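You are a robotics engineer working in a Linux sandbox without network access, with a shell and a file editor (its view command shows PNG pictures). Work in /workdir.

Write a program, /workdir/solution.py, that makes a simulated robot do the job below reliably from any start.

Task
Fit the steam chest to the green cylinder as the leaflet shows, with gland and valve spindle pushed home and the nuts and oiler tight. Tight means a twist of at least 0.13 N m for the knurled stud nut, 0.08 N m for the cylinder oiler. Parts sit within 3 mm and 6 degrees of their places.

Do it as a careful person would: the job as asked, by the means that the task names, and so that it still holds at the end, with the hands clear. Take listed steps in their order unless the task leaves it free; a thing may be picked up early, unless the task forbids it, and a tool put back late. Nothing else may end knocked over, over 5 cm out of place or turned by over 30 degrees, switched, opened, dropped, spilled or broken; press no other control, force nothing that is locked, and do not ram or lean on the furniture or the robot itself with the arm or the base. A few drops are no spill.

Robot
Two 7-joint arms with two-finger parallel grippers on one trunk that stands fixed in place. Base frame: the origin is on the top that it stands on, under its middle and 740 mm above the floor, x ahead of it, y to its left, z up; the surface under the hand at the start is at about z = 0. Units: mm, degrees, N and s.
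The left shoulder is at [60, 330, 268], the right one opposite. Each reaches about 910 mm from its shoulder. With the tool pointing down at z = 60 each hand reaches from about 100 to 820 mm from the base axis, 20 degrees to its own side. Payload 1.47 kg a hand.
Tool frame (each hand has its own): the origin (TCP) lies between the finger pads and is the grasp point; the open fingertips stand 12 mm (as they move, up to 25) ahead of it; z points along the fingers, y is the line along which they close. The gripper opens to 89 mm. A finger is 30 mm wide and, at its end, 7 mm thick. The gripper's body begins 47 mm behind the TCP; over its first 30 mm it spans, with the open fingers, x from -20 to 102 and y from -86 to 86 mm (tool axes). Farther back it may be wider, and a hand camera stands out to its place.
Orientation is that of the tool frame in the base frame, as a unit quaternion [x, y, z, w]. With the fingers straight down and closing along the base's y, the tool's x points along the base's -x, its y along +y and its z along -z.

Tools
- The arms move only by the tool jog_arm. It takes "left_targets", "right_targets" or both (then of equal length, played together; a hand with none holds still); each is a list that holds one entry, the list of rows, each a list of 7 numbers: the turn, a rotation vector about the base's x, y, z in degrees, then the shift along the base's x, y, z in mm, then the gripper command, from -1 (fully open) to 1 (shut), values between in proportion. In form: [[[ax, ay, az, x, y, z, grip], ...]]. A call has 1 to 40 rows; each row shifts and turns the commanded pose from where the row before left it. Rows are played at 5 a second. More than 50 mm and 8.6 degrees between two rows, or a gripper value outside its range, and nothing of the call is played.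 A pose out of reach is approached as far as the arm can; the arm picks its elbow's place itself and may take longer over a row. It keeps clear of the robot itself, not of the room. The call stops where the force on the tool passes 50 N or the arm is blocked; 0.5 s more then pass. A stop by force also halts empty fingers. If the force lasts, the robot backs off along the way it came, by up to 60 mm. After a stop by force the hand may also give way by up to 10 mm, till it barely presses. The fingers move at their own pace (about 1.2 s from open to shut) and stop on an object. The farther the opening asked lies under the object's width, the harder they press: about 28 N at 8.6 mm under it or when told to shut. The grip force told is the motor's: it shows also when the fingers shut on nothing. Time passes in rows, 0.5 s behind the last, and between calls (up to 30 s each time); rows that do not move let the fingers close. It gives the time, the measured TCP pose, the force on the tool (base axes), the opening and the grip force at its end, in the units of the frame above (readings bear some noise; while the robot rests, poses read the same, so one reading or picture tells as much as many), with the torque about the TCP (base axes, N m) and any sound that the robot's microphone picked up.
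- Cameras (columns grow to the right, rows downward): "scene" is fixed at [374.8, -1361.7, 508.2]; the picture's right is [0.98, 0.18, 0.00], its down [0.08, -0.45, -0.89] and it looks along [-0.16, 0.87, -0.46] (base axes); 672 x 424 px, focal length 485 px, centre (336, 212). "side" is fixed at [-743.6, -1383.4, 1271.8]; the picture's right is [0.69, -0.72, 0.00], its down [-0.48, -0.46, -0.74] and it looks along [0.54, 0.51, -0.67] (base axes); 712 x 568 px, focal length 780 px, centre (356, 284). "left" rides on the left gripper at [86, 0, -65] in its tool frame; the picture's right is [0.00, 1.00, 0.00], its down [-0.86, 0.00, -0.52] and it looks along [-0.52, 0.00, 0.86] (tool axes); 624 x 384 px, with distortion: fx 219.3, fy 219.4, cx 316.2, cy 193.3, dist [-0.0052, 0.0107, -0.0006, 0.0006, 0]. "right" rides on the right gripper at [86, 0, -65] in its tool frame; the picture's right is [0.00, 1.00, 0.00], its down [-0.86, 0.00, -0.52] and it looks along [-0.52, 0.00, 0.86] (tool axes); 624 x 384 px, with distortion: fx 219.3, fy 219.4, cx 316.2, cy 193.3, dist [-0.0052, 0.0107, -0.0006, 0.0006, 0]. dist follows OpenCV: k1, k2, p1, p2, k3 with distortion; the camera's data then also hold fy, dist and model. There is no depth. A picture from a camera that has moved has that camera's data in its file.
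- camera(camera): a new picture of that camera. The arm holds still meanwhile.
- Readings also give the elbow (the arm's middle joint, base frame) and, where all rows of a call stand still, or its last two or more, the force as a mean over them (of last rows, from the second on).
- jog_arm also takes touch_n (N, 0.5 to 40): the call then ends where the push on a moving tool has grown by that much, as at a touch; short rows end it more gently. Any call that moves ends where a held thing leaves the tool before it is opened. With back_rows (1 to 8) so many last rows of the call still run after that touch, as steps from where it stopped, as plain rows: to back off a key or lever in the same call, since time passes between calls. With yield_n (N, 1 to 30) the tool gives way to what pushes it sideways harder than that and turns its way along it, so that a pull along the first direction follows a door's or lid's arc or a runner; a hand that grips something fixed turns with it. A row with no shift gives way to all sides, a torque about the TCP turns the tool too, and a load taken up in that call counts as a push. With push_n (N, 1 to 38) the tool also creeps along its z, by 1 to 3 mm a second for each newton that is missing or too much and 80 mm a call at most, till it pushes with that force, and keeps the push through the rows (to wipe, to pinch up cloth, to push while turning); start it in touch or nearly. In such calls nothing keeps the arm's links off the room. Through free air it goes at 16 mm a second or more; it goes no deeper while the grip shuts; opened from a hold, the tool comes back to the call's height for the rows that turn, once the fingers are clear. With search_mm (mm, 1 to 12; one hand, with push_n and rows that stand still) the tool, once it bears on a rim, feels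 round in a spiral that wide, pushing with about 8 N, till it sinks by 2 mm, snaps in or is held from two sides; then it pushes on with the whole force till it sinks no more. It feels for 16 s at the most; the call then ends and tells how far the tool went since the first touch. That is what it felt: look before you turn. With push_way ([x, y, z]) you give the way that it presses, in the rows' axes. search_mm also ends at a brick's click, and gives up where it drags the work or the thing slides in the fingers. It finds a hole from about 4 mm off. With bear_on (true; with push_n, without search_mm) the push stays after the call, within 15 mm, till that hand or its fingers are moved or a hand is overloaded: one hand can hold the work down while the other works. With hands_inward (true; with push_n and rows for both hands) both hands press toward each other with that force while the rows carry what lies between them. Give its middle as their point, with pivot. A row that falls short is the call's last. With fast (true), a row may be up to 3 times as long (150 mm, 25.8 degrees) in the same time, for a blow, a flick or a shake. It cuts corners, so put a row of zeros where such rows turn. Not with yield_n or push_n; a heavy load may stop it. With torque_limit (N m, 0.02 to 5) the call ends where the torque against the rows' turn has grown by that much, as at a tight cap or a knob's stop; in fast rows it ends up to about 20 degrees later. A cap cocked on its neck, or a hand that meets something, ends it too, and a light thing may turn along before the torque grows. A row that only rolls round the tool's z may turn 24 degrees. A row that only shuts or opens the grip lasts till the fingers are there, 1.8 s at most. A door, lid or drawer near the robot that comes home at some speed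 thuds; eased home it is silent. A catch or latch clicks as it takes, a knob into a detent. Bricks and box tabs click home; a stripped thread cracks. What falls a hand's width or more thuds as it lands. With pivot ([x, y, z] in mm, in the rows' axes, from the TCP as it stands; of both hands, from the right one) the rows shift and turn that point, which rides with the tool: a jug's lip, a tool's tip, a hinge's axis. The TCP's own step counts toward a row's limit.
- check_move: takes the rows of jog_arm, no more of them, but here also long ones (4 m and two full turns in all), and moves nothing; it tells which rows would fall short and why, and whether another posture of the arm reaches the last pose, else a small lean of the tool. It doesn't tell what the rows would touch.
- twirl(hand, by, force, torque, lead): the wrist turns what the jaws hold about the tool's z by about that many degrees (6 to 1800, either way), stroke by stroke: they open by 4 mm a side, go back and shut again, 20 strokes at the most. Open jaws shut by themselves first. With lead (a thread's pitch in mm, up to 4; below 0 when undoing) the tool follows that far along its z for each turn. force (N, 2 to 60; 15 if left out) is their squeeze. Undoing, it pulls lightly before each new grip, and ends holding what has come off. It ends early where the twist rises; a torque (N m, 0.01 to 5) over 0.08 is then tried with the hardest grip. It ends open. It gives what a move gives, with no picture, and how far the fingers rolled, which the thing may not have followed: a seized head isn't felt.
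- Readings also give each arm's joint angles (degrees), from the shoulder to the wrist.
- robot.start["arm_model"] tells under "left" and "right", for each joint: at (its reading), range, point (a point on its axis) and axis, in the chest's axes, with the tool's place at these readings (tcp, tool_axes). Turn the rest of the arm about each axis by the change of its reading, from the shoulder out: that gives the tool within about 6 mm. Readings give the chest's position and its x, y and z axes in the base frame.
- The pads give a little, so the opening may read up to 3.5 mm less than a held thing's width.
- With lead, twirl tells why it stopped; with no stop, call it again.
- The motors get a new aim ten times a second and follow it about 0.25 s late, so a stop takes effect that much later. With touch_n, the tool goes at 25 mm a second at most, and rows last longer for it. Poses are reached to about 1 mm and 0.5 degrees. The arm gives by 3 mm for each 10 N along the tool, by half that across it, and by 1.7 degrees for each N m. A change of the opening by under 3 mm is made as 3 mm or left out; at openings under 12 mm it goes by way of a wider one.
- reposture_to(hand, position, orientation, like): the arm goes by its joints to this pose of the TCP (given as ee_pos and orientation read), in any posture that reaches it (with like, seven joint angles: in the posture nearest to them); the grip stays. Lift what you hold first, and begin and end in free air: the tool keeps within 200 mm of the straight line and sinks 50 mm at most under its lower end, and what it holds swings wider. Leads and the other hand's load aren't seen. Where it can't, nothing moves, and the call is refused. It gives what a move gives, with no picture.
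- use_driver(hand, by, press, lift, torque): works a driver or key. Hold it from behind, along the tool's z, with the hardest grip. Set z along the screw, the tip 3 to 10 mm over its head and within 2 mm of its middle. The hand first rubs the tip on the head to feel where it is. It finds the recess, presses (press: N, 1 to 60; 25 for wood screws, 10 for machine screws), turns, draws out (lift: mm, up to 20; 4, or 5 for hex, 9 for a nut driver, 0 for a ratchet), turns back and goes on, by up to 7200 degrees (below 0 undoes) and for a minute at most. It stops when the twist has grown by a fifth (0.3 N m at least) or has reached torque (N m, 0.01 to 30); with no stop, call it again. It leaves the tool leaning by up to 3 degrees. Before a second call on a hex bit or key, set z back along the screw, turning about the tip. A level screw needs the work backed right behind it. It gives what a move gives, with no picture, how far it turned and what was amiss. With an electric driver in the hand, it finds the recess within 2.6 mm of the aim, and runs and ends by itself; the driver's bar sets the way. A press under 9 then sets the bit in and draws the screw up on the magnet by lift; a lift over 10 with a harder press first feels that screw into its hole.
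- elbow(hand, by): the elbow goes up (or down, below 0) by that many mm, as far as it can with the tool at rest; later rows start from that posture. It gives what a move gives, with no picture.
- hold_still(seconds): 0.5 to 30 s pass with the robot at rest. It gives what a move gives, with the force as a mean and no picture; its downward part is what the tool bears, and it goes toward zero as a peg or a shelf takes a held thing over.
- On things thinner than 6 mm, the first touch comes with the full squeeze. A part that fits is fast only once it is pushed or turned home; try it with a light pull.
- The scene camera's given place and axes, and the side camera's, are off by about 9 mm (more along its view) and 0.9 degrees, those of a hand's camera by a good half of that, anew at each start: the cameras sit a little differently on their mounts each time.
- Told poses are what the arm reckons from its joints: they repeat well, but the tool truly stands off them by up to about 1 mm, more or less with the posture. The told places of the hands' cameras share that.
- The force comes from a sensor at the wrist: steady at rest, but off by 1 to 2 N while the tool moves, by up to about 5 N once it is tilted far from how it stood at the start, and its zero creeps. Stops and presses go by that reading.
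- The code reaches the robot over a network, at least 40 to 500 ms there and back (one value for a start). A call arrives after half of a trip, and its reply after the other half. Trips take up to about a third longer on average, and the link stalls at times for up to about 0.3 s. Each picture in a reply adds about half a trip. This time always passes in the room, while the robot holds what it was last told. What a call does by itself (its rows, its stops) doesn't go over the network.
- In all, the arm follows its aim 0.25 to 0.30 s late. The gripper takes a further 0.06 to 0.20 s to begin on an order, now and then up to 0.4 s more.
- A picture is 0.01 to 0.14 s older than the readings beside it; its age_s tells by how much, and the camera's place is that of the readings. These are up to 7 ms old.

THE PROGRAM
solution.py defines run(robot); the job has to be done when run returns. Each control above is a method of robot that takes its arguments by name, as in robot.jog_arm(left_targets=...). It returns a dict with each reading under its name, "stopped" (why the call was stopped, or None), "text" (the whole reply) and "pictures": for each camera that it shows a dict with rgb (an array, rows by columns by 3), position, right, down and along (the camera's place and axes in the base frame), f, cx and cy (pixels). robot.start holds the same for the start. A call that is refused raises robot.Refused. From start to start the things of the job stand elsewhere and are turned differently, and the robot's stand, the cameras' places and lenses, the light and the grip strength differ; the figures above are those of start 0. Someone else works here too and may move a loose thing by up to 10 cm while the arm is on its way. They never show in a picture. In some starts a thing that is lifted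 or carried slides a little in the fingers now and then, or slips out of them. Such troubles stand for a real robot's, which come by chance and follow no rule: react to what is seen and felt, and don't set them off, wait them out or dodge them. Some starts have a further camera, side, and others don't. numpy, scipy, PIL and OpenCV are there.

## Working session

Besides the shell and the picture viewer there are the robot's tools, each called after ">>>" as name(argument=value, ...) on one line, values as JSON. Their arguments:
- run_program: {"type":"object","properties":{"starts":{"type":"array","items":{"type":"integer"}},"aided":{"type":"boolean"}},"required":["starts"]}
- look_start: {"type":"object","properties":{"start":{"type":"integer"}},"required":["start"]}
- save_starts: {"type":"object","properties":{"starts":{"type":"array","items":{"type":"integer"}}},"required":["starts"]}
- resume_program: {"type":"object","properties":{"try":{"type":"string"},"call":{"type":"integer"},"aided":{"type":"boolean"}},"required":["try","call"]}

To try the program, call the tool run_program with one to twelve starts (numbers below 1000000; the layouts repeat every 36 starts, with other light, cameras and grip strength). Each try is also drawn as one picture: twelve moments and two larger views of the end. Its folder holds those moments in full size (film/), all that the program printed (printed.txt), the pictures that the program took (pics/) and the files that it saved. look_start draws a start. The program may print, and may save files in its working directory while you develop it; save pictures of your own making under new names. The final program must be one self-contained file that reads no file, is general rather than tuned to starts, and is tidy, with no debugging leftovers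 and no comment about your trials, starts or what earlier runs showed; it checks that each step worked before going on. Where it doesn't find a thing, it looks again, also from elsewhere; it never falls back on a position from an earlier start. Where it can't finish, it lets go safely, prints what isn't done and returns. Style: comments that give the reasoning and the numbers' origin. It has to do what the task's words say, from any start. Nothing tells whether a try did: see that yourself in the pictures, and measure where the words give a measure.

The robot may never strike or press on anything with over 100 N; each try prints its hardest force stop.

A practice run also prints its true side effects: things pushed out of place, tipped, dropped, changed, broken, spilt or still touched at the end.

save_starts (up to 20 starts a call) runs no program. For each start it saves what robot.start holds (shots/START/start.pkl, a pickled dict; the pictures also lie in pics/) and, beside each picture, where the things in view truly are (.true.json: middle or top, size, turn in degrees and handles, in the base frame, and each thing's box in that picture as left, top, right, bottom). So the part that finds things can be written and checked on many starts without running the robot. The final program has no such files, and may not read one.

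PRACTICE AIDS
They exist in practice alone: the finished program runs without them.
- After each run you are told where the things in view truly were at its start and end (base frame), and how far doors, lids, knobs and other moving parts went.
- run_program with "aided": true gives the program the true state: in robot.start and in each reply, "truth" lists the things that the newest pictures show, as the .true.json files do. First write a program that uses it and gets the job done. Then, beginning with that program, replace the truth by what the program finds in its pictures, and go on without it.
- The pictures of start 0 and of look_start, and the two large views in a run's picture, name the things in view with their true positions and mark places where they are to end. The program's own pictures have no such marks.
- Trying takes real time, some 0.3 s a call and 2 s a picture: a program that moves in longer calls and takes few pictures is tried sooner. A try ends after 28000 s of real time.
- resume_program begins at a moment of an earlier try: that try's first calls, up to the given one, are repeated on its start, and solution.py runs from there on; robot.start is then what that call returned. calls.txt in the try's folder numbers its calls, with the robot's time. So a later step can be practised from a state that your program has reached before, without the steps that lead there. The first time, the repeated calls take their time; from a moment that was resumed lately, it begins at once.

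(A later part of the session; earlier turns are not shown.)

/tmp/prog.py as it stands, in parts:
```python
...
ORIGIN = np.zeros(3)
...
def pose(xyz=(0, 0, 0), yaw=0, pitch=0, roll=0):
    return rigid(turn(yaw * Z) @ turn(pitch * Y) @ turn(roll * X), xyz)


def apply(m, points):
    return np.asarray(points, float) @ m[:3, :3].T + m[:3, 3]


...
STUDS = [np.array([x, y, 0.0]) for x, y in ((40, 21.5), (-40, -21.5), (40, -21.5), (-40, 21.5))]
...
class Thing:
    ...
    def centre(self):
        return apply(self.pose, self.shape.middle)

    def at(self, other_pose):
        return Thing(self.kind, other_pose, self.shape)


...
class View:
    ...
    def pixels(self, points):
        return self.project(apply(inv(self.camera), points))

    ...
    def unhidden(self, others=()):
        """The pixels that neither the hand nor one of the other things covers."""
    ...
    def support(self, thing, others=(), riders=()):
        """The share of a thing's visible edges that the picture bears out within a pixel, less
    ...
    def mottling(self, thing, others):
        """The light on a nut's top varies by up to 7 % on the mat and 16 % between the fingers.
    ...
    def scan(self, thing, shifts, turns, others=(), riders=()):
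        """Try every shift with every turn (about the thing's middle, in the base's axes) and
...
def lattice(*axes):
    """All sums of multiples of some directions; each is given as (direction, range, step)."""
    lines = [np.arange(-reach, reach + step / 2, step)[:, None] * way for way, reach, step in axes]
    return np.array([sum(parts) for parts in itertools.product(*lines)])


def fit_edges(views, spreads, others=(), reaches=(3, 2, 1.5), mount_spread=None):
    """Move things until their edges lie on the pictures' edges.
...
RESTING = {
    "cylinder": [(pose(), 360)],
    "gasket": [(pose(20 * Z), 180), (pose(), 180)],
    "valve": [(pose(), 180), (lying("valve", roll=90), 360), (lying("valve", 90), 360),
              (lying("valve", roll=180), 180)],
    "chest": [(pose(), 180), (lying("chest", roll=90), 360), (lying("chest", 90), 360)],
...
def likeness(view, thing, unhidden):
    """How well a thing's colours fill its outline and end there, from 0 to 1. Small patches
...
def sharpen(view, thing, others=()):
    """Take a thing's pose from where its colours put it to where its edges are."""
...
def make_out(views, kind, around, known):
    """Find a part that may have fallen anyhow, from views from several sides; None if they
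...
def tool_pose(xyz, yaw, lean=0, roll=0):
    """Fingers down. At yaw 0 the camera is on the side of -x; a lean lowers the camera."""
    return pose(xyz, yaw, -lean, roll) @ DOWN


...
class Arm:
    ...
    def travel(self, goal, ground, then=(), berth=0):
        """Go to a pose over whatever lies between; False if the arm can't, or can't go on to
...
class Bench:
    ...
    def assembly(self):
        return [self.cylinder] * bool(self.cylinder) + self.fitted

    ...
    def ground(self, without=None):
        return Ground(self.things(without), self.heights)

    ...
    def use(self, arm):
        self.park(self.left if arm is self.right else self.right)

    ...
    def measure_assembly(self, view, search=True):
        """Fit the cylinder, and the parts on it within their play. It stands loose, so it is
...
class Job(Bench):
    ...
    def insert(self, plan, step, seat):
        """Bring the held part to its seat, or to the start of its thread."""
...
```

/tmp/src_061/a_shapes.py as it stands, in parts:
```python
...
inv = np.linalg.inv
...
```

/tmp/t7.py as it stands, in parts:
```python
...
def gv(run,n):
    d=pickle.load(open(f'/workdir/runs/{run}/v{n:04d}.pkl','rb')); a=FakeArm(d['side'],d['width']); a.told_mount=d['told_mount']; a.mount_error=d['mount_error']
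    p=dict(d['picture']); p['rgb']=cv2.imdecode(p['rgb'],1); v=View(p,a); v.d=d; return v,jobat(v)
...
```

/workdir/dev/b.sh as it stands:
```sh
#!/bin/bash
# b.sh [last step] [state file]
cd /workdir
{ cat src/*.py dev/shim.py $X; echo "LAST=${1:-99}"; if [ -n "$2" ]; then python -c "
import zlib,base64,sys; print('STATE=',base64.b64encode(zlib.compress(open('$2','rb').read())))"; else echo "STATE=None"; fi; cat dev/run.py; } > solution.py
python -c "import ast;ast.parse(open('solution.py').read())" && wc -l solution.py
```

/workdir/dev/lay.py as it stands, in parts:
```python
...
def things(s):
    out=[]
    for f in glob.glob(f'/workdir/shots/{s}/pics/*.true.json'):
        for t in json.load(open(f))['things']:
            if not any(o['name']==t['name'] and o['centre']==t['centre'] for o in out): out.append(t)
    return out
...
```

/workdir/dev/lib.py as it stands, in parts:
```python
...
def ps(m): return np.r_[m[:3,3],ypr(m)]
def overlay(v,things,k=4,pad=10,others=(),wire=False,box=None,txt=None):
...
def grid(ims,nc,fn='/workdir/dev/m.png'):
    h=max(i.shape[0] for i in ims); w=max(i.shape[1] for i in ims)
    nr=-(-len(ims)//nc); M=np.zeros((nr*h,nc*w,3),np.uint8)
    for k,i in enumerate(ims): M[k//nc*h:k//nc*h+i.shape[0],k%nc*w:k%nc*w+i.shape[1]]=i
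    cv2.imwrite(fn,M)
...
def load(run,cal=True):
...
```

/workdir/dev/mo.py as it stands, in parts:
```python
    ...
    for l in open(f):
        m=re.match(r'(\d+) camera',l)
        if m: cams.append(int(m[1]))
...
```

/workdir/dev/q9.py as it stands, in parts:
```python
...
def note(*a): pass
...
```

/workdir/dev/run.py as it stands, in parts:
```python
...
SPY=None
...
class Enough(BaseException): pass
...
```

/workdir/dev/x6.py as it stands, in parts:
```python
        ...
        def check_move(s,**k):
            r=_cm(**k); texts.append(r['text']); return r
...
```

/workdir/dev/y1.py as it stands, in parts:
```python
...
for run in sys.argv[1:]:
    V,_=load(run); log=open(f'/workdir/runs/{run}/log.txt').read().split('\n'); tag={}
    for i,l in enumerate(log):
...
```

```bash
cd /workdir; cat dev/lay.py; cat dev/x14.py; python - <<'E'
import sys,json,glob; sys.path.insert(0,'/workdir/dev')
import lay,numpy as np
for s in range(36):
    c=[t for t in lay.things(s) if t['name']=='green cylinder']
    print(s,np.round(c[0]['centre'][:2]) if c else None,end='; ')
E
ls runs | tr '\n' ' '
```

```text
import json,pickle,glob,numpy as np
def things(s):
    out=[]
    for f in glob.glob(f'/workdir/shots/{s}/pics/*.true.json'):
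        for t in json.load(open(f))['things']:
            if not any(o['name']==t['name'] and o['centre']==t['centre'] for o in out): out.append(t)
    return out
if __name__=='__main__':
  for s in range(36):
    T=things(s); st=pickle.load(open(f'/workdir/shots/{s}/start.pkl','rb'))
    print('==',s,list(st['pictures']),'L',st['left_ee_pos'],'R',st['right_ee_pos'],'scene',st['pictures']['scene']['position'], st['pictures']['left']['rgb'].shape, st['pictures']['left']['f'])
    print('   '+'; '.join(f"{t['name'].split()[-1]} {t['centre'][0]:.0f},{t['centre'][1]:.0f} y{t['yaw']:.0f}"+(f" t{t['tilt']}" if t['tilt'] else '') for t in sorted(T,key=lambda t:t['name'])))
# after the real set-up, only ask check_move; the job is imagined
def _work(job,errors):
    job.set_up(); out=[]
    note('=====',1,'parts %d cyl %s'%(len(job.parts),job.cylinder.pose[:2,3].round()))
    for arm in job.arms: job.park(arm)
    log=[]
    def travel(arm,goal,ground,then=(),berth=0):
        if not arm.holding and arm.width<arm.opening-5: arm.grip(arm.opening)
        ok=any(arm.can_follow(p+list(then)) for p in arm.routes(goal,ground,berth))
        if not ok: log.append('x')
        return ok
    Arm.travel=travel; Arm.look=lambda arm:None; job.notice=lambda v,p:True; job.bore_known=True; job.use=lambda a:None
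    job.lift=lambda a:None
    def grasp(plan,part):
        a=plan.arm; t=part.pose@plan.grip; a.holding,a.in_hand=part,inv(plan.grip); part.stand=None
        log.append('%s%.0f%s/%.0f%s '%(a.side[0],attitude(t)[1],'~'*int(abs(attitude(t)[2])>6),attitude(plan.goal@plan.grip)[1],'w'*int(plan.hold.cost>5)))
    job.grasp=grasp
    def put(arm,goal,berth=0):
        tool=goal@inv(arm.in_hand)
        if not arm.travel(moved(tool,30*Z),job.ground(),[moved(tool,10*Z)],berth): return False
        job.now_lies(arm.holding,goal); arm.holding=None; return True
    job.put_down=put
    _move=Arm.move
    def move(arm,*p,**k):
        if p[0] is arm.aim: return _move(arm,*p,**k)
        log.append('PUSH '); raise Setback('push')
    Arm.move=move
    for k,step in enumerate(STEPS):
        P=job.loose(step.kind); log.clear(); t0=_time.process_time()
        if not P: out.append('MISSING '+step.kind); continue
        part=min(P,key=lambda p:norm(p.centre-job.cylinder.centre)); seat=step.seats[0]; c=part.centre.round()[:2]
        try:
            plan,seat=job.fetch(part,step.seats,step.twist>0); a=plan.arm
            job.look_at_seat(a,seat,inv(a.in_hand),[job.tool_before(a,step,seat,d) for d in (step.lead,0)])
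        except errors as e: log.append('FAIL(%s)'%e)
        for a in job.arms: a.holding=None
        import re; txt=re.sub(r'x{3,}',lambda m:'x%d:'%len(m[0]),''.join(log).strip())
        if not re.fullmatch(r'[lr]-?\d+/-?\d+',txt): out.append('%s%s %s'%(step.kind[:4],c,txt))
        job.parts.remove(part); job.fitted.append(part); part.pose=job.cylinder.pose@seat; part.step=step
    SPY.note('RESULT','; '.join(out)); raise Enough()
Job.work=_work
0 None; 1 [296.  96.]; 2 [ 296. -204.]; 3 None; 4 [ 296. -204.]; 5 [296.  -4.]; 6 [296.  -4.]; 7 [296.  -4.]; 8 [296.  -4.]; 9 [296.  -4.]; 10 [ 296. -204.]; 11 [ 296. -104.]; 12 None; 13 [ 296. -104.]; 14 [ 296. -104.]; 15 None; 16 [296.  -4.]; 17 [ 296. -204.]; 18 [246.  46.]; 19 [ 296. -104.]; 20 [296.  -4.]; 21 [ 246. -154.]; 22 [ 296. -304.]; 23 [296.  -4.]; 24 None; 25 None; 26 [296.  96.]; 27 [ 296. -204.]; 28 [ 296. -104.]; 29 [296.  -4.]; 30 None; 31 [ 296. -204.]; 32 [296.  -4.]; 33 [296.  -4.]; 34 None; 35 [296.  -4.]; 002_start1 004_start5 005_start5 006_start5 007_start5 008_start5 009_start5 010_start5 011_start5 012_start5 013_start5 014_start5 015_start5 016_start5 017_start5 018_start5 019_start5 020_start5 021_start5 022_start5 023_start5 024_start5 025_start5 026_start5 027_start5 028_start5 029_start5 030_start5 031_start5 032_start5 033_start5 035_start0 035_start2 035_start59 035_start98 036_start1 036_start13 036_start5 036_start8 037_start1 037_start13 037_start20 037_start5 038_start1 038_start13 038_start20 038_start5 038_start8 039_start13 039_start8 040_start8 041_start8 042_start1 042_start20 042_start5 042_start8 043_start8 044_start1 044_start37 044_start41 044_start44 044_start5 044_start56 045_start0 045_start12 045_start13 045_start14 045_start15 045_start17 045_start20 045_start3 045_start41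 045_start44 045_start5 045_start8 046_start17 047_start17 048_start18 048_start2 048_start23 048_start33 048_start35 048_start9 049_start0 050_start3 050_start9 051_start10 051_start19 051_start27 051_start4 052_start10 053_start11 053_start16 053_start21 053_start22 054_start11 054_start2 054_start22 054_start23 054_start24 054_start25 054_start30 054_start34 055_start22 056_start2 057_start2 057_start22 057_start24 057_start25 057_start29 057_start33 057_start34 057_start35 058_start18 058_start2 058_start21 058_start22 058_start23 058_start25 058_start27 058_start28 058_start31 058_start32 058_start6 058_start9 059_start1010 059_start1030 059_start1033 059_start1043 060_start1081 060_start1083 060_start1085 060_start1088 060_start1092 060_start1094 060_start1097 060_start1112 061_start1092 062_start1116 062_start1120 062_start1122 062_start1123 062_start1125 062_start1126 062_start1127 062_start1129 062_start1131 062_start1132 062_start1134 062_start1135 
```

```bash
cd /workdir; for d in runs/*; do s=${d##*start}; l=$((s%36)); case $l in 0|3|12|15|20|24|25|30|34) echo -n "$d L$l: "; grep -m1 "# assembly\|parts .* cyl" $d/log.txt | cut -c1-60 | tr '\n' ' '; grep RESULT $d/log.txt | cut -c1-200 | tr '\n' ' '; grep "=====" $d/log.txt | tail -1 | cut -c1-30;; esac; done 2>/dev/null | grep -v "^runs/0[0-3]"; python - <<'E'
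import pickle,numpy as np
s=pickle.load(open('/workdir/shots/15/start.pkl','rb')); m=s['arm_model']['right']
for k,v in m.items(): print(k,np.round(v,1).tolist())
print(s['chest position'],s['right_ee_pos'],s['left_ee_pos'])
E
```

```text
runs/042_start20 L20:    # assembly [295.84  16.15  -0.14 -89.7    0.04   0.05] [0 ===== 1 the first gasket cpu 2
runs/044_start56 L20:    # assembly [295.35  15.79   0.02 -90.04   0.1    0.04] [0 ===== 12 the oiler cpu 61 real
runs/045_start0 L0:    # assembly [ 295.96 -485.93   -0.2   -90.17   -0.02    0. ===== 12 the valve spindle cpu
runs/045_start12 L12:    # assembly [ 245.1  -334.83    0.09  -89.96   -0.04    0. ===== 4 the gland cpu 673 real
runs/045_start15 L15:    # assembly [ 246.91 -334.65    0.07  -89.96    0.07    0. ===== 4 the gland cpu 85 real 
runs/045_start20 L20:    # assembly [295.68  15.85  -0.2  -90.21   0.04   0.02] 0. ===== 4 the gland cpu 181 real
runs/045_start3 L3:    # assembly [ 297.34 -384.73    0.08  -90.07    0.07   -0. ===== 4 the gland cpu 1175 rea
runs/049_start0 L0: runs/050_start3 L3:    # assembly [ 297.43 -384.5    -0.05  -90.42   -0.04    0. ===== 4 the gland cpu 59 real 
runs/054_start24 L24:    # parts 12 [('gasket', [257.0, -138.0]), ('gasket', [354. ===== 12 the oiler [ 363. -890
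runs/054_start25 L25:    # parts 12 [('gasket', [341.0, 49.0]), ('cover', [329.0,  ===== 11 nut 4 [ 382. -668.   
runs/054_start30 L30:    # parts 12 [('gasket', [245.0, -40.0]), ('gasket', [163.0 runs/054_start34 L34:    # parts 12 [('gasket', [296.0, -5.0]), ('cover', [224.0,  ===== 12 the oiler [ 178. -752
runs/057_start24 L24: ===== 1 parts 12 cyl [ 297. -434.] cpu 33 real 157 RESULT nut[ 165. -429.] r25/25 r0/0; oile[ 363. -889.] r0/0 r30/-56 r0/0 ===== 1 parts 12 cyl [ 297. -4
runs/057_start25 L25: ===== 1 parts 12 cyl [ 296. -286.] cpu 30 real 129 RESULT nut[ 189. -302.] x63:FAIL(there is no grip from which the nut can be fitted); oile[ 196. -448.] r30/-56 r0/0 ===== 1 parts 12 cyl [ 296. -2
runs/057_start34 L34: ===== 1 parts 12 cyl [ 290. -337.] cpu 32 real 158 RESULT valv[  62. -114.] r36/36w; nut[ 212. -301.] xr-55/-55 r0/0; nut[ 165. -403.] r30/30 r0/0; oile[ 177. -752.] r-55/31 r0/0 ===== 1 parts 12 cyl [ 290. -3
runs/058_start25 L25: ===== 1 parts 12 cyl [ 296. -286.] cpu 32 real 223 RESULT valv[ 200. -223.] xr-20/-20; nut[ 189. -303.] r-55/-55 r0/0; oile[ 196. -448.] r30/-56 r0/0 ===== 1 parts 12 cyl [ 296. -2
runs/059_start1033 L25:    # assembly [ 296.72 -284.52    0.08  -89.89   -0.03    0. ===== 12 the valve spindle cpu
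runs/060_start1083 L3:    # assembly [ 296.03 -383.26    0.39  -90.05   -0.     -0. ===== 12 the valve spindle cpu
runs/060_start1092 L12:    # assembly [ 246.18 -334.77   -0.08  -89.92    0.02    0. ===== 8 nut 1 cpu 189 real 171
runs/061_start1092 L12:    # assembly [ 246.27 -334.67   -0.54  -89.78    0.07    0. ===== 9 nut 2 cpu 68 real 631
runs/062_start1116 L0:    # assembly [ 295.24 -484.77   -0.14  -90.2    -0.03    0. ===== 6 the second gasket cpu 
runs/062_start1131 L15:    # assembly [ 245.97 -335.6    -0.17  -90.36    0.01   -0. ===== 9 nut 2 cpu 1254 real 34
at [-88.1, -15.2, -0.6, 120.9, -0.2, 74.3, 91.4]
range [[-175.0, 175.0], [-116.0, 118.0], [-175.0, 175.0], [-3.0, 181.0], [-175.0, 175.0], [-95.0, 178.0], [-175.0, 175.0]]
point [[60.0, -330.0, 0.0], [60.0, -330.0, 0.0], [57.4, -253.2, 282.8], [58.5, -303.9, 296.5], [66.7, -654.5, 278.5], [66.7, -654.5, 278.5], [68.5, -730.4, 181.5]]
axis [[0.0, 0.0, 1.0], [1.0, 0.0, 0.0], [-0.0, 0.3, 1.0], [1.0, 0.0, 0.0], [0.0, -1.0, -0.3], [1.0, 0.0, 0.0], [0.0, 0.0, -1.0]]Traceback (most recent call last):
  File "<stdin>", line 3, in <module>
    return _wrapfunc(a, 'round', decimals=decimals, out=out)
    return _wrapit(obj, method, *args, **kwds)
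    result = getattr(arr, method)(*args, **kwds)
numpy._core._exceptions._UFuncOutputCastingError: Cannot cast ufunc 'multiply' output from dtype('float64') to dtype('bool') with casting rule 'same_kind'
```

```bash
cd /workdir; ls runs/062_start1131/s09*; cat > dev/x15.py <<'E'
def _work(job,errors):
    c=job.cylinder.pose
    for arm in (job.right,job.left):
        job.use(arm); arm.opening=32
        for yaw in ((90,135,180,225,270) if arm is job.right else (30,90,150,210)):
            start=tool_pose((310,-335,200),yaw)
            if not arm.travel(start,job.ground()): SPY.note('P',arm.side,yaw,'no start'); continue
            for k in (1,2,3):
                p=apply(c,STUDS[k]+143*Z)
                for dx in (0,15,30):
                    q=p+dx*X
                    rows=arm.rows(arm.aim,[tool_pose((*q[:2],200),yaw),tool_pose(q,yaw)],1e4,180)
                    t=job.right.robot.r.check_move(**{arm.side+'_targets':[rows]})['text']
                    SPY.note('P',arm.side,yaw,'stud',k+1,q.round(),'J7 %.0f'%arm.roll,t.replace('\n',' ')[:330])
                    if 'fall short' not in t: break
    raise Enough()
Job.work=_work
E
X=dev/x15.py dev/b.sh 99 $(ls runs/062_start1131/s09* | sort -t_ -k3 -n | head -1); ls runs/062_start1131/s0[12]*
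```

```text
runs/062_start1131/s09_458.pkl
runs/062_start1131/s09_561.pkl
runs/062_start1131/s09_676.pkl
runs/062_start1131/s09_791.pkl
runs/062_start1131/s09_906.pkl
2678 solution.py
runs/062_start1131/s02_77.pkl
```

```bash
cd /workdir; X=dev/x15.py dev/b.sh 99 runs/062_start1131/s02_77.pkl
```

```text
2678 solution.py
```

>>> resume_program(try="062_start1131", call=77, aided=true)

```text
start 1131: the program ran to its end; ended at 180 s after 34 calls; force stops 0; side effects: none; picture: runs/063_start1131/film.png
truly, at the start (base frame, mm): copper gasket middle [171.0, -20.0, 21.0], turned -91.0 degrees; steam chest middle [77.0, -161.0, 13.0], turned -129.0 degrees; slide valve middle [205.0, -179.0, 11.0], turned -144.0 degrees; brass gland middle [331.0, -453.0, 10.0], turned -71.0 degrees; valve spindle middle [64.0, -511.0, 25.0], turned -120.0 degrees; copper gasket middle [267.0, -21.0, 21.0], turned -91.0 degrees; chest cover middle [390.0, -130.0, 13.0], turned 102.0 degrees; cylinder oiler middle [331.0, -400.0, 12.0], turned -82.0 degrees; knurled stud nut middle [336.0, -353.0, 6.0], turned -2.0 degrees; knurled stud nut middle [215.0, -547.0, 6.0], turned 21.0 degrees; knurled stud nut middle [212.0, -613.0, 6.0], turned -62.0 degrees; knurled stud nut middle [163.0, -456.0, 6.0], turned 139.0 degrees; spindle rest middle [62.0, -513.0, 14.0], turned -120.0 degrees; idler gear middle [81.0, -990.0, 19.0], turned -73.0 degrees; gasket rack middle [219.0, -21.0, 10.0], turned -91.0 degrees; double gear middle [-44.0, -985.0, 19.0], turned -56.0 degrees
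truly, at the end (base frame, mm): copper gasket middle [171.0, -20.0, 21.0], turned -91.0 degrees; steam chest middle [77.0, -161.0, 13.0], turned -129.0 degrees; slide valve middle [205.0, -179.0, 11.0], turned -144.0 degrees; brass gland middle [331.0, -453.0, 10.0], turned -71.0 degrees; valve spindle middle [64.0, -511.0, 25.0], turned -120.0 degrees; copper gasket middle [246.0, -335.0, 79.0], turned -90.0 degrees; chest cover middle [390.0, -130.0, 13.0], turned 102.0 degrees; cylinder oiler middle [331.0, -400.0, 12.0], turned -82.0 degrees; knurled stud nut middle [336.0, -353.0, 6.0], turned -2.0 degrees; knurled stud nut middle [215.0, -547.0, 6.0], turned 21.0 degrees; knurled stud nut middle [212.0, -613.0, 6.0], turned -62.0 degrees; knurled stud nut middle [163.0, -456.0, 6.0], turned 139.0 degrees; spindle rest middle [62.0, -513.0, 14.0], turned -120.0 degrees; green cylinder middle [246.0, -354.0, 65.0], turned -90.0 degrees
180 s; real 20 cpu 1
```

```bash
cd /workdir; grep "^P" runs/063*/log.txt | cut -c1-330 | awk 'NR<=3{print; next} {print substr($0,1,200)}' | head -90
```

```text
P right 90 stud 2 [ 225. -296.  143.] J7 39 every row is in reach
P right 90 stud 3 [ 224. -376.  143.] J7 39 every row is in reach
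P right 90 stud 4 [ 268. -296.  143.] J7 39 every row is in reach
P right 135 stud 2 [ 225. -296.  143.] J7 1 every row is in reach
P right 135 stud 3 [ 224. -376.  143.] J7 1 every row is in reach
P right 135 stud 4 [ 268. -296.  143.] J7 1 every row is in reach
P right 180 stud 2 [ 225. -296.  143.] J7 -37 every row is in reach
P right 180 stud 3 [ 224. -376.  143.] J7 -37 every row is in reach
P right 180 stud 4 [ 268. -296.  143.] J7 -37 every row is in reach
P right 225 stud 2 [ 225. -296.  143.] J7 -74 every row is in reach
P right 225 stud 3 [ 224. -376.  143.] J7 -74 every row is in reach
P right 225 stud 4 [ 268. -296.  143.] J7 -74 every row is in reach
P right 270 stud 2 [ 225. -296.  143.] J7 -112 every row is in reach
P right 270 stud 3 [ 224. -376.  143.] J7 -112 every row is in reach
P right 270 stud 4 [ 268. -296.  143.] J7 -112 every row is in reach
P left 30 no start
P left 90 no start
P left 150 no start
P left 210 no start
```

```bash
cd /workdir; python - <<'E'
import pickle,glob,numpy as np
last=None
for f in sorted(glob.glob('/workdir/runs/062_start1131/v0[2-4]*.pkl')):
    d=pickle.load(open(f,'rb')); r=[(np.round(x['centre']).tolist(),x['tilt']) for x in d['truth'] or [] if 'nut' in x['name'] and x['centre'][0]>260]
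    if r!=last and r: print(f[-8:-4],r); last=r
E
cat > dev/x15.py <<'E'
def _work(job,errors):
    arm=job.right; job.use(arm); arm.opening=32
    for bearing in (0,40,-40):
        d=pose(yaw=bearing)[:3,0]
        for yaw in (180,100):
            start=tool_pose(np.array([60,-330,230])+280*d,yaw+bearing)
            if not arm.travel(start,job.ground()): SPY.note('P no start'); continue
            out=[]
            for z in (27,60,100,143,200):
                ok=None
                for r in range(200,90,-10):
                    q=np.array([60,-330,z])+r*d
                    rows=arm.rows(arm.aim,[tool_pose((*q[:2],230),yaw+bearing),tool_pose(q,yaw+bearing)],1e4,180)
                    rows=arm.rows(arm.aim,[tool_pose((*start[:2,3],z),yaw+bearing),tool_pose(q,yaw+bearing)],60,180)
                    t=job.right.robot.r.check_move(**{arm.side+'_targets':[rows]})['text']
                    if 'fall short' in t: break
                    ok=r
                out.append((z,ok,t.replace('\n',' ')[20:90] if z==143 else ''))
            SPY.note('P',bearing,yaw,out)
    raise Enough()
Job.work=_work
E
X=dev/x15.py dev/b.sh 99 runs/062_start1131/s02_77.pkl
```

```text
0212 [([336.0, -353.0, 6.0], 0)]
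0374 [([276.0, -578.0, 36.0], 0)]
0382 [([278.0, -577.0, 6.0], 0)]
0391 [([294.0, -615.0, 39.0], 90)]
0398 [([294.0, -618.0, 9.0], 90)]
0417 [([299.0, -636.0, 38.0], 1)]
0424 [([300.0, -637.0, 6.0], 0)]
0458 [([267.0, -375.0, 122.0], 0)]
0471 [([267.0, -375.0, 122.0], 0), ([280.0, -576.0, 36.0], 0)]
0479 [([267.0, -375.0, 122.0], 0), ([280.0, -576.0, 6.0], 0)]
0488 [([267.0, -375.0, 122.0], 0), ([280.0, -574.0, 35.0], 0)]
0496 [([267.0, -375.0, 122.0], 0), ([280.0, -575.0, 6.0], 0)]
2682 solution.py
```

>>> resume_program(try="062_start1131", call=77, aided=true)

```text
start 1131: the program ran to its end; ended at 187 s after 214 calls; force stops 0; side effects: none; picture: runs/064_start1131/film.png
truly, at the start (base frame, mm): copper gasket middle [171.0, -20.0, 21.0], turned -91.0 degrees; steam chest middle [77.0, -161.0, 13.0], turned -129.0 degrees; slide valve middle [205.0, -179.0, 11.0], turned -144.0 degrees; brass gland middle [331.0, -453.0, 10.0], turned -71.0 degrees; valve spindle middle [64.0, -511.0, 25.0], turned -120.0 degrees; copper gasket middle [267.0, -21.0, 21.0], turned -91.0 degrees; chest cover middle [390.0, -130.0, 13.0], turned 102.0 degrees; cylinder oiler middle [331.0, -400.0, 12.0], turned -82.0 degrees; knurled stud nut middle [336.0, -353.0, 6.0], turned -2.0 degrees; knurled stud nut middle [215.0, -547.0, 6.0], turned 21.0 degrees; knurled stud nut middle [212.0, -613.0, 6.0], turned -62.0 degrees; knurled stud nut middle [163.0, -456.0, 6.0], turned 139.0 degrees; spindle rest middle [62.0, -513.0, 14.0], turned -120.0 degrees; idler gear middle [81.0, -990.0, 19.0], turned -73.0 degrees; gasket rack middle [219.0, -21.0, 10.0], turned -91.0 degrees; double gear middle [-44.0, -985.0, 19.0], turned -56.0 degrees
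truly, at the end (base frame, mm): copper gasket middle [171.0, -20.0, 21.0], turned -91.0 degrees; steam chest middle [77.0, -161.0, 13.0], turned -129.0 degrees; slide valve middle [205.0, -179.0, 11.0], turned -144.0 degrees; brass gland middle [331.0, -453.0, 10.0], turned -71.0 degrees; valve spindle middle [64.0, -511.0, 25.0], turned -120.0 degrees; copper gasket middle [246.0, -335.0, 79.0], turned -90.0 degrees; chest cover middle [390.0, -130.0, 13.0], turned 102.0 degrees; cylinder oiler middle [331.0, -400.0, 12.0], turned -82.0 degrees; knurled stud nut middle [336.0, -353.0, 6.0], turned -2.0 degrees; knurled stud nut middle [215.0, -547.0, 6.0], turned 21.0 degrees; knurled stud nut middle [212.0, -613.0, 6.0], turned -62.0 degrees; knurled stud nut middle [163.0, -456.0, 6.0], turned 139.0 degrees; green cylinder middle [246.0, -354.0, 65.0], turned -90.0 degrees; spindle rest middle [62.0, -513.0, 14.0], turned -120.0 degrees; leaflet middle [547.0, -337.0, 133.0], turned -89.0 degrees
186 s; real 49 cpu 1
```

```bash
cd /workdir; grep "^P" runs/064*/log.txt | cut -c1-330
```

```text
P 0 180 [(27, 190, ''), (60, 170, ''), (100, 140, ''), (143, 130, "l short: row 5 (row 5: the arm would meet the robot's body; short by 9"), (200, 130, '')]
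P 0 100 [(27, 200, ''), (60, 170, ''), (100, 140, ''), (143, 140, "l short: row 5 (row 5: the arm would meet the robot's body; short by 5"), (200, 130, '')]
P 40 180 [(27, 200, ''), (60, 170, ''), (100, 140, ''), (143, 130, "l short: row 5 (row 5: the arm would meet the robot's body; short by 9"), (200, 130, '')]
P 40 100 [(27, 200, ''), (60, 170, ''), (100, 140, ''), (143, 140, "l short: row 5 (row 5: the arm would meet the robot's body; short by 1"), (200, 130, '')]
P -40 180 [(27, 180, ''), (60, 170, ''), (100, 140, ''), (143, 130, "l short: row 5 (row 5: the arm would meet the robot's body; short by 7"), (200, 120, '')]
P -40 100 [(27, 190, ''), (60, 170, ''), (100, 140, ''), (143, 140, "l short: row 5 (row 5: the arm would meet the robot's body; short by 8"), (200, 130, '')]
```

```bash
cd /workdir; awk '/===== 8 /{f=1} /^392 /{f=0} f' runs/062_start1131/log.txt | grep -v " check " | cut -c1-150; cat > /tmp/g5.py <<'E'
import sys; sys.path.insert(0,'/tmp')
from t7 import *
ims=[]
for n in map(int,sys.argv[2:]):
    v,j=gv(sys.argv[1],n)
    print(n,[(t.centre.round(),round(t.pose[2,2],2)) for t in j.parts if t.kind=='nut' and t.centre[0]>260],[(x['centre'],x['tilt']) for x in v.d['truth'] if 'nut' in x['name'] and x['centre'][0]>260])
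    for t in j.parts:
        if t.kind=='nut' and t.centre[0]>260:
            for r in (0,2):
                c=t.at(pose((*t.centre[:2],0))@RESTING['nut'][r][0]); sharpen(v,c,j.assembly()); print('  ',r,c.centre.round(1),round(v.support(c,j.assembly()),2),round(v.mottling(c,j.assembly()),2),round(likeness(v,c,v.unhidden(j.assembly())),2))
            p=v.pixels(t.centre).astype(int); ims.append(cv2.resize(v.rgb[max(p[1]-30,0):p[1]+30,p[0]-30:p[0]+30,::-1],(300,300),interpolation=cv2.INTER_CUBIC))
grid(ims,4)
E
ls runs/062_start1131/v03[5-9]*
```

```text
===== 8 nut 1 cpu 167 real 973
362 714s jog_a r 1  [ 245.  -419.8  142.8  -90.6  -37.4   -0.2] e [0.1 0.  0.2] F [0.8, -0.2, 2.0] T [-0.15, 0.11, 0.07] w 31.2 J7 -111.6 el 459  
364 718s jog_a r 16  [ 341.6 -347.4   82.7 -136.9    0.4   -0. ] e [-0.   0.5  0.7] F [1.1, -0.4, 1.1] T [0.06, 0.15, 0.0] w 31.2 J7 -35.9 el 557  
365 camera right
367 749s jog_a r 3  [ 343.7 -347.2   81.8 -141.    -0.1   -0.2] e [ 0.3 -0.  -0.2] F [1.1, 0.0, 0.6] T [0.01, 0.17, -0.01] w 31.2 J7 -33.0 el 558  
   # grasp nut (array([-0.5 , -0.87,  0.  ]), 17.6)  [ 343.37 -347.17   27.   -141.01    0.      0.  ] 0.0
368 753s jog_a r 14 {'touch_n': 6} [ 343.8 -347.    27.5 -141.     0.3    0.1] e [0.4 0.2 0.5] F [1.0, 0.0, 0.7] T [0.0, 0.15, 0.0] w 31.2 J7 -35.3 el
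369 754s jog_a r 1  [ 343.7 -347.    27.5 -141.     0.3    0.1] e [0.2 0.1 0.4] F [0.9, 0.0, 0.7] T [0.01, 0.14, 0.0] w 18.0 J7 -35.3 el 565  
370 755s jog_a r 2  [ 343.7 -347.3   33.2 -140.8    0.3    0.1] e [ 0.2 -0.2  0.1] F [1.1, -0.1, 0.4] T [0.02, 0.17, 0.0] w 18.0 J7 -34.8 el 565  
371 757s jog_a r 4  [ 343.8 -347.4   59.6 -141.1    0.1    0.2] e [ 0.3 -0.3  0.5] F [0.8, 0.3, 0.7] T [-0.03, 0.13, 0.0] w 18.0 J7 -33.0 el 562  
373 763s jog_a r 26  [ 268.6 -582.5   57.9   29.5   -0.1    0.1] e [-0.7 -1.1  0.4] F [1.0, 0.2, 0.5] T [-0.03, 0.15, 0.0] w 18.0 J7 103.1 el 565  
374 camera right
375 765s jog_a r 6 {'touch_n': 6} [ 269.6 -581.8   32.3   29.8   -0.1    0.1] e [-0.5 -0.9  0.8] F [0.9, 0.0, 0.8] T [0.0, 0.13, 0.0] w 18.0 J7 101.0 
376 766s jog_a r 8 {'touch_n': 2} [ 270.4 -581.8   27.7   29.7   -0.8    0.1] e [ 0.3 -0.9  3.2] F [0.7, 0.4, 1.2] T [-0.04, 0.11, 0.0] w 18.0 J7 102.
377 768s jog_a r 1  [ 270.4 -581.8   27.7   29.7   -0.8    0.1] e [0. 0. 0.] F [0.7, 0.2, 0.8] T [-0.02, 0.11, 0.0] w 30.0 J7 102.4 el 561  
378 769s jog_a r 3  [ 269.9 -581.4   37.6   29.7   -0.8   -0. ] e [-0.5  0.4 -0.1] F [1.1, -0.1, 0.8] T [0.01, 0.17, -0.01] w 30.0 J7 103.3 el 563  
379 770s jog_a r 3  [ 269.8 -581.8   73.2   29.8   -0.8   -0. ] e [-0.6  0.1  0.5] F [0.8, 0.6, 0.2] T [-0.09, 0.12, 0.0] w 30.0 J7 105.2 el 565  
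381 795s jog_a r 33  [ 267.8 -581.4   84.4 -149.6  -54.9    0.4] e [-1.1  0.2  0.8] F [1.5, -0.3, 1.9] T [-0.09, 0.33, 0.12] w 30.0 J7 -118.3 el 471  
382 camera right
384 813s jog_a r 2  [ 267.7 -585.3   83.1 -141.2  -54.6   -0.2] e [-0.1  0.3 -0.5] F [1.3, -0.2, 2.1] T [-0.14, 0.31, 0.11] w 30.0 J7 -119.4 el 467  
   # grasp nut (array([-0.5 , -0.87,  0.  ]), 17.6)  [ 267.82 -585.6    28.6  -141.    -55.     -0.  ] 9.005715825767279
385 816s jog_a r 14 {'touch_n': 6} [ 267.7 -585.9   28.6 -141.1  -54.7   -0.1] e [-0.1 -0.3  0. ] F [1.6, -0.3, 2.3] T [-0.14, 0.37, 0.16] w 30.0 J7 -
386 818s jog_a r 1  [ 267.7 -585.9   28.6 -141.   -54.7   -0.1] e [-0.1 -0.2  0. ] F [1.6, -0.2, 2.2] T [-0.14, 0.35, 0.15] w 18.0 J7 -122.4 el 441  
387 819s jog_a r 2  [ 267.7 -585.8   35.  -141.1  -54.7   -0.1] e [-0.1 -0.1  0.4] F [1.9, -0.7, 1.9] T [-0.1, 0.37, 0.21] w 18.0 J7 -122.0 el 445  
388 820s jog_a r 4  [ 267.  -585.7   60.8 -140.9  -55.3    0. ] e [-0.8  0.   0.2] F [1.7, -0.5, 1.7] T [-0.1, 0.33, 0.18] w 18.0 J7 -120.9 el 455  
390 825s jog_a r 19  [ 316.6 -614.8   52.3 -179.8   35.    -0.3] e [0.  0.5 0.4] F [0.7, 0.9, 0.8] T [-0.12, 0.0, 0.09] w 18.0 J7 -41.2 el 501  
391 camera right
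runs/062_start1131/v0361.pkl
runs/062_start1131/v0365.pkl
runs/062_start1131/v0374.pkl
runs/062_start1131/v0382.pkl
runs/062_start1131/v0391.pkl
runs/062_start1131/v0398.pkl
```

```bash
cd /workdir; python /tmp/g5.py 062_start1131 365 382 424 2>&1 | tail -20
```

```text
365 [(array([ 333., -356.,    6.]), np.float64(-1.0))] [([336.0, -353.0, 6.0], 0)]
   0 [ 335.5 -353.3    6. ] 0.96 0.0 0.93
   2 [ 334.  -354.7    6. ] 0.55 0.0 0.93
382 [(array([ 280., -575.,    6.]), np.float64(-1.0))] [([278.0, -577.0, 6.0], 0)]
   0 [ 277.5 -577.6    6. ] 1.0 0.0 0.89
   2 [ 277.7 -577.6    6. ] 0.76 0.0 0.87
424 [(array([ 300., -635.,    6.]), np.float64(1.0))] [([300.0, -637.0, 6.0], 0)]
   0 [ 300.7 -637.9    6. ] 0.93 0.0 0.9
   2 [ 302.8 -636.8    6. ] 0.61 0.0 0.9
```

View /workdir/dev/m.png

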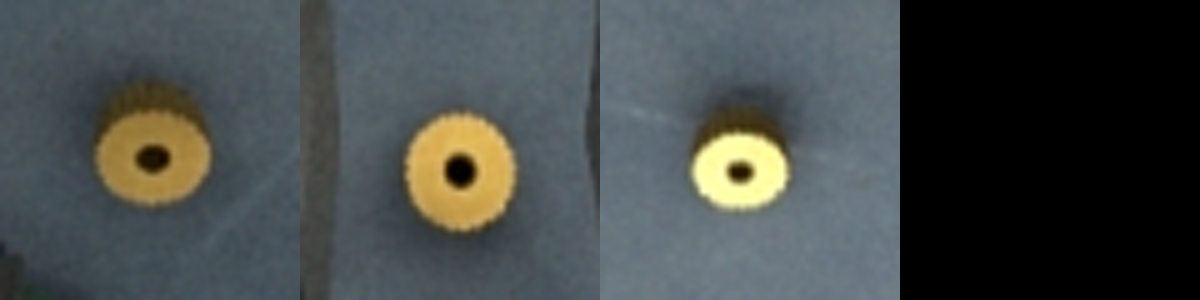

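```bash
cd /workdir; awk '/===== 12 the valve/{f=1} f' runs/062_start1122/log.txt | grep " camera" | head -12 | tr '\n' ' '; grep "# \|====" runs/062_start1120/log.txt | awk '/===== 12 the oiler/{f=1} f' | grep -v assembly| cut -c1-150; sed -n 275,345p src/a_shapes.py; cat > /tmp/g6.py <<'E'
import sys; sys.path.insert(0,'/tmp')
from t7 import *
import re
run='062_start1122'
L=open(f'/workdir/runs/{run}/log.txt').read(); L=L[L.index('===== 12 the valve'):]
ns=[int(x) for x in re.findall(r'(\d+) camera',L)][:10]
V=[gv(run,n) for n in ns]; j=V[-1][1]
sp=[t for t in j.parts if t.kind=='spindle'][0]
for idx in ((0,1,2),(1,2,3),(1,3,4),(0,3,4)):
    views=[V[i][0] for i in idx]; t0=time.time()
    f=make_out(views,'spindle',np.r_[sp.centre[:2],130],j.things(sp))
    print([ns[i] for i in idx],f and (ps(inv(j.cylinder.pose)@f.pose),f.centre,np.round(f.detail,2)),round(time.time()-t0))
grid([overlay(v,[f],k=1,others=j.things(sp)) for v in views] if f else [v.rgb for v in views],2)
E
python /tmp/g6.py
```

```text
466 camera right 469 camera right 472 camera right 475 camera right 478 camera right 490 camera right 493 camera right 496 camera right 499 camera right 502 camera right 514 camera right 517 camera right ===== 12 the oiler cpu 135 real 2573
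   # grasp oiler (array([0., 0., 1.]), 38)  [ 186.97 -233.63   31.68  138.62  -42.87    5.46] 0.0
   # grasp oiler (array([0., 1., 0.]), 25.6)  [ 333.4  -486.09   31.2   132.83   30.     -0.  ] 0.0
   # grasp oiler (array([-0.5 , -0.87,  0.  ]), 25.6)  [ 339.38 -483.01   38.37   18.      0.      0.  ] 0.0
   # slide oiler 6.7 [ 0.9  -0.3   0.6  -0.08  0.02  0.01]
   # slide oiler 3.1 [0.8  0.   1.   0.   0.11 0.  ]
   # seated oiler [ 0.02 -0.27  0.43] 0.14356419832198256 0.84 0.85
   # seated spindle [ 0.61  0.55 -0.15] 0.35922134300048303 0.54 0.55
===== 12 the valve spindle cpu 146 real 2875
   # slide spindle -2.0 [-0.1  -0.4   0.1   0.01 -0.02  0.  ]
   # eased -2.2 [ 0.1  -0.6  -0.2  -0.04  0.02  0.  ]
   # seated spindle [-1.17  0.19  0.01] 0.4357070153159056 0.59 0.67
    s = Shape()
    s.box("bronze", (-15, 15), (-14, 14), (0, 11))
    for side in (-1, 1):
        s.box("bronze", (-15, 15), (4 * side, 14 * side), (11, 22))
        x, y, low, high = 14.8, 13.8 * side, 0.2, 21.8      # its bevels draw the outline in
        s.line((-13, y, high), (13, y, high))
        s.line((-11, 4 * side, high), (11, 4 * side, high))
        s.line((x * side, -13, low), (x * side, 13, low))
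        s.line((-13, y, low), (13, y, low))
        for end in (-x, x):
            s.line((end, 7 * side, high), (end, 13 * side, high), 2)
            s.line((end, y, 2), (end, y, 20), 4)
    return s


def chest_shape():
    s = Shape()
    for colour, zs in (("steel", (0, 0.5)), ("green", (0.5, 25)), ("steel", (25, 26))):
        s.frame(colour, PLATE, (32, 15), zs)
    plate_edges(s, 26)
    s.rectangle((0, 0, 26), 32, 15)
    s.repeat_edges_underneath()
    return s


def gland_shape():
    """The origin is on the axis, at the shoulder between the spigot and the hexagon."""
    s = Shape()
    s.lathe("brass", ORIGIN, X, [(-12, 4.6), (-10, 5.6), (0, 5.6)])
    s.lathe("brass", ORIGIN, X, [(0, 11.5), (13.4, 11.5)], sides=6, outlined=False)
    corners = 11.5 * s.spokes(X, 6)
    for a, b in zip(corners, np.roll(corners, 1, 0)):
        s.line(a + X, a + 12.4 * X)
        s.line(a, b)
        s.line(a + 13.4 * X, b + 13.4 * X)
    s.circle(-12 * X, X, 4.6)
    s.circle(13.4 * X, X, 3.3)
    return s


def spindle_shape():
    """The origin is on the axis, where the rod meets the head."""
    s = Shape()
    s.lathe("steel", ORIGIN, X, [(-103, 0.6), (-97, 2.8), (0, 2.8)], sides=8)
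    head = [(0, 5.9), (1.4, 7.4), (23.6, 7.4), (25, 5.9)]
    s.lathe("steel", ORIGIN, X, head[:3])
    s.lathe(None, ORIGIN, X, head[2:])          # the end face mirrors the room
    for x, radius in head:
        s.circle(x * X, X, radius, 20)
    s.circle(-103 * X, X, 0.6, 8)
    return s


def cover_shape():
    s = Shape()
    s.box("green", (-PLATE[0], PLATE[0]), (-PLATE[1], PLATE[1]), (0, 8))
    s.lathe("green", ORIGIN, Z, [(8, 10), (16, 10)], outlined=False)
    s.lathe("brass", ORIGIN, Z, [(16, 3), (25, 3)], sides=8)
    plate_edges(s, 8)
    s.repeat_edges_underneath()
    return s


def nut_shape():
    """The collar goes down on the cover."""
    s = Shape()
    s.lathe("brass", ORIGIN, Z, [(0, 5.7), (3, 5.7)])
    s.lathe("brass", ORIGIN, Z, [(3, 8.8), (12, 8.8)], sides=16)
    for z, radius, count in ((0, 2.8, 16), (0, 5.7, 20), (3, 8.8, 32), (12, 8.8, 32), (12, 2.4, 16)):
        s.circle(z * Z, Z, radius, count)
    s.plain = np.vstack([12 * Z + radius * s.spokes(Z, 24) for radius in (5, 5.7, 6.4)])
[466, 469, 472] (array([-63.48,  13.18,  80.81, 178.16,  -0.  ,   0.02]), array([309.22,  38.22,  80.33]), array([0.45, 0.11, 1.  ])) 6
[469, 472, 475] (array([116.78,   0.9 ,  62.63,  -0.44,  24.63,  -0.02]), array([297.67, -67.52,  78.4 ]), array([0.47, 0.39, 0.  ])) 8
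[469, 475, 478] (array([ 42.36,  25.28,  62.94, 164.39,  -2.5 ,   0.02]), array([311.31, -66.18,  60.76]), array([0.64, 0.28, 1.  ])) 8
[466, 475, 478] None 7
```

```bash
cd /workdir; cat > /tmp/g7.py <<'E'
import sys; sys.path.insert(0,'/tmp')
from t7 import *
import re
def hang(v,j,sp):
    others=[t for t in j.things(sp) if t.kind!='gland']; res=[]
    for droop in range(0,28,3):
        p=sp.at(j.cylinder.pose@pose((48,0,93-3*(droop>0)),pitch=droop)@pose((60,0,0)))
        x,y,z=p.pose[:3,:3].T
        v.scan(p,lattice((x,35,.7),(y,4,.7)),[ORIGIN],others)
        fit_edges([v],{p:[1,1,1,.1,1.5,1.5]},others,reaches=(2.5,2,1.5))
        e=v.support(p,others); c=likeness(v,p,v.unhidden(j.assembly()[:3]+j.fitted[4:]))
        res.append((e+c,e,c,p))
    return max(res,key=lambda r:r[0])
ims=[]
for run,mark in (('062_start1122','===== 12 the valve'),('062_start1120','===== 12 the valve'),('062_start1134','===== 12 the valve')):
  L=open(f'/workdir/runs/{run}/log.txt').read(); L=L[L.index(mark):]
  for n in [int(x) for x in re.findall(r'(\d+) camera',L)][:6]:
    v,j=gv(run,n); sp=[t for t in j.parts+j.fitted if t.kind=='spindle'][0]; j.measure_assembly(v); t0=time.time()
    s,e,c,p=hang(v,j,sp)
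    print(run,n,round(e,2),round(c,2),ps(inv(j.cylinder.pose)@p.pose),round(time.time()-t0,1))
    if '1122' in run:
        c=v.pixels(p.centre).astype(int); box=np.clip(np.r_[c-90,c+90],0,np.r_[v.size,v.size]); ims.append(overlay(v,[p],k=2,box=box,others=j.things(sp),txt=str(n)))
grid(ims,3)
E
python /tmp/g7.py
```

```text
  # assembly [296.7   13.56  -0.04 -90.18   0.09  -0.06] 0.79 451
062_start1122 466 0.51 0.43 [117.54   0.38  58.87   0.22  23.43   0.09] 0.4
  # assembly [295.62  12.63   0.83 -90.71  -0.04  -0.01] 0.74 428
062_start1122 469 0.5 0.4 [114.72   0.48  63.89   0.32  22.24   0.12] 0.5
  # assembly [297.48  13.02   0.04 -90.26   0.01   0.03] 0.75 373
062_start1122 472 0.54 0.54 [116.4   -3.31  55.56  -1.52  26.11  -0.68] 0.5
  # assembly [297.4   13.89  -0.28 -90.32  -0.01  -0.01] 0.75 423
062_start1122 475 0.45 0.53 [117.81  -1.8   59.05  -0.21  24.07  -0.08] 0.5
  # assembly [296.05  13.56   0.33 -90.53  -0.     0.03] 0.76 511
062_start1122 478 0.53 0.33 [110.81  -2.83  68.76  -1.33  19.9   -0.43] 0.5
  # assembly [296.99  13.42   0.13 -90.25   0.09  -0.02] 0.79 445
062_start1122 490 0.47 0.43 [117.05   0.48  62.88   0.46  20.5    0.16] 0.5
  # assembly [ 295.63 -183.7    -0.38  -90.09    0.04    0.02] 0.84 487
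062_start1120 609 0.24 0.0 [98.35 -0.34 67.38  1.03 23.9   0.42] 0.5
  # assembly [244.73  66.23  -0.46 -89.69   0.02   0.  ] 0.81 224
062_start1134 583 0.31 0.31 [93.14  3.72 66.82 -0.59 27.01 -0.27] 0.4
```

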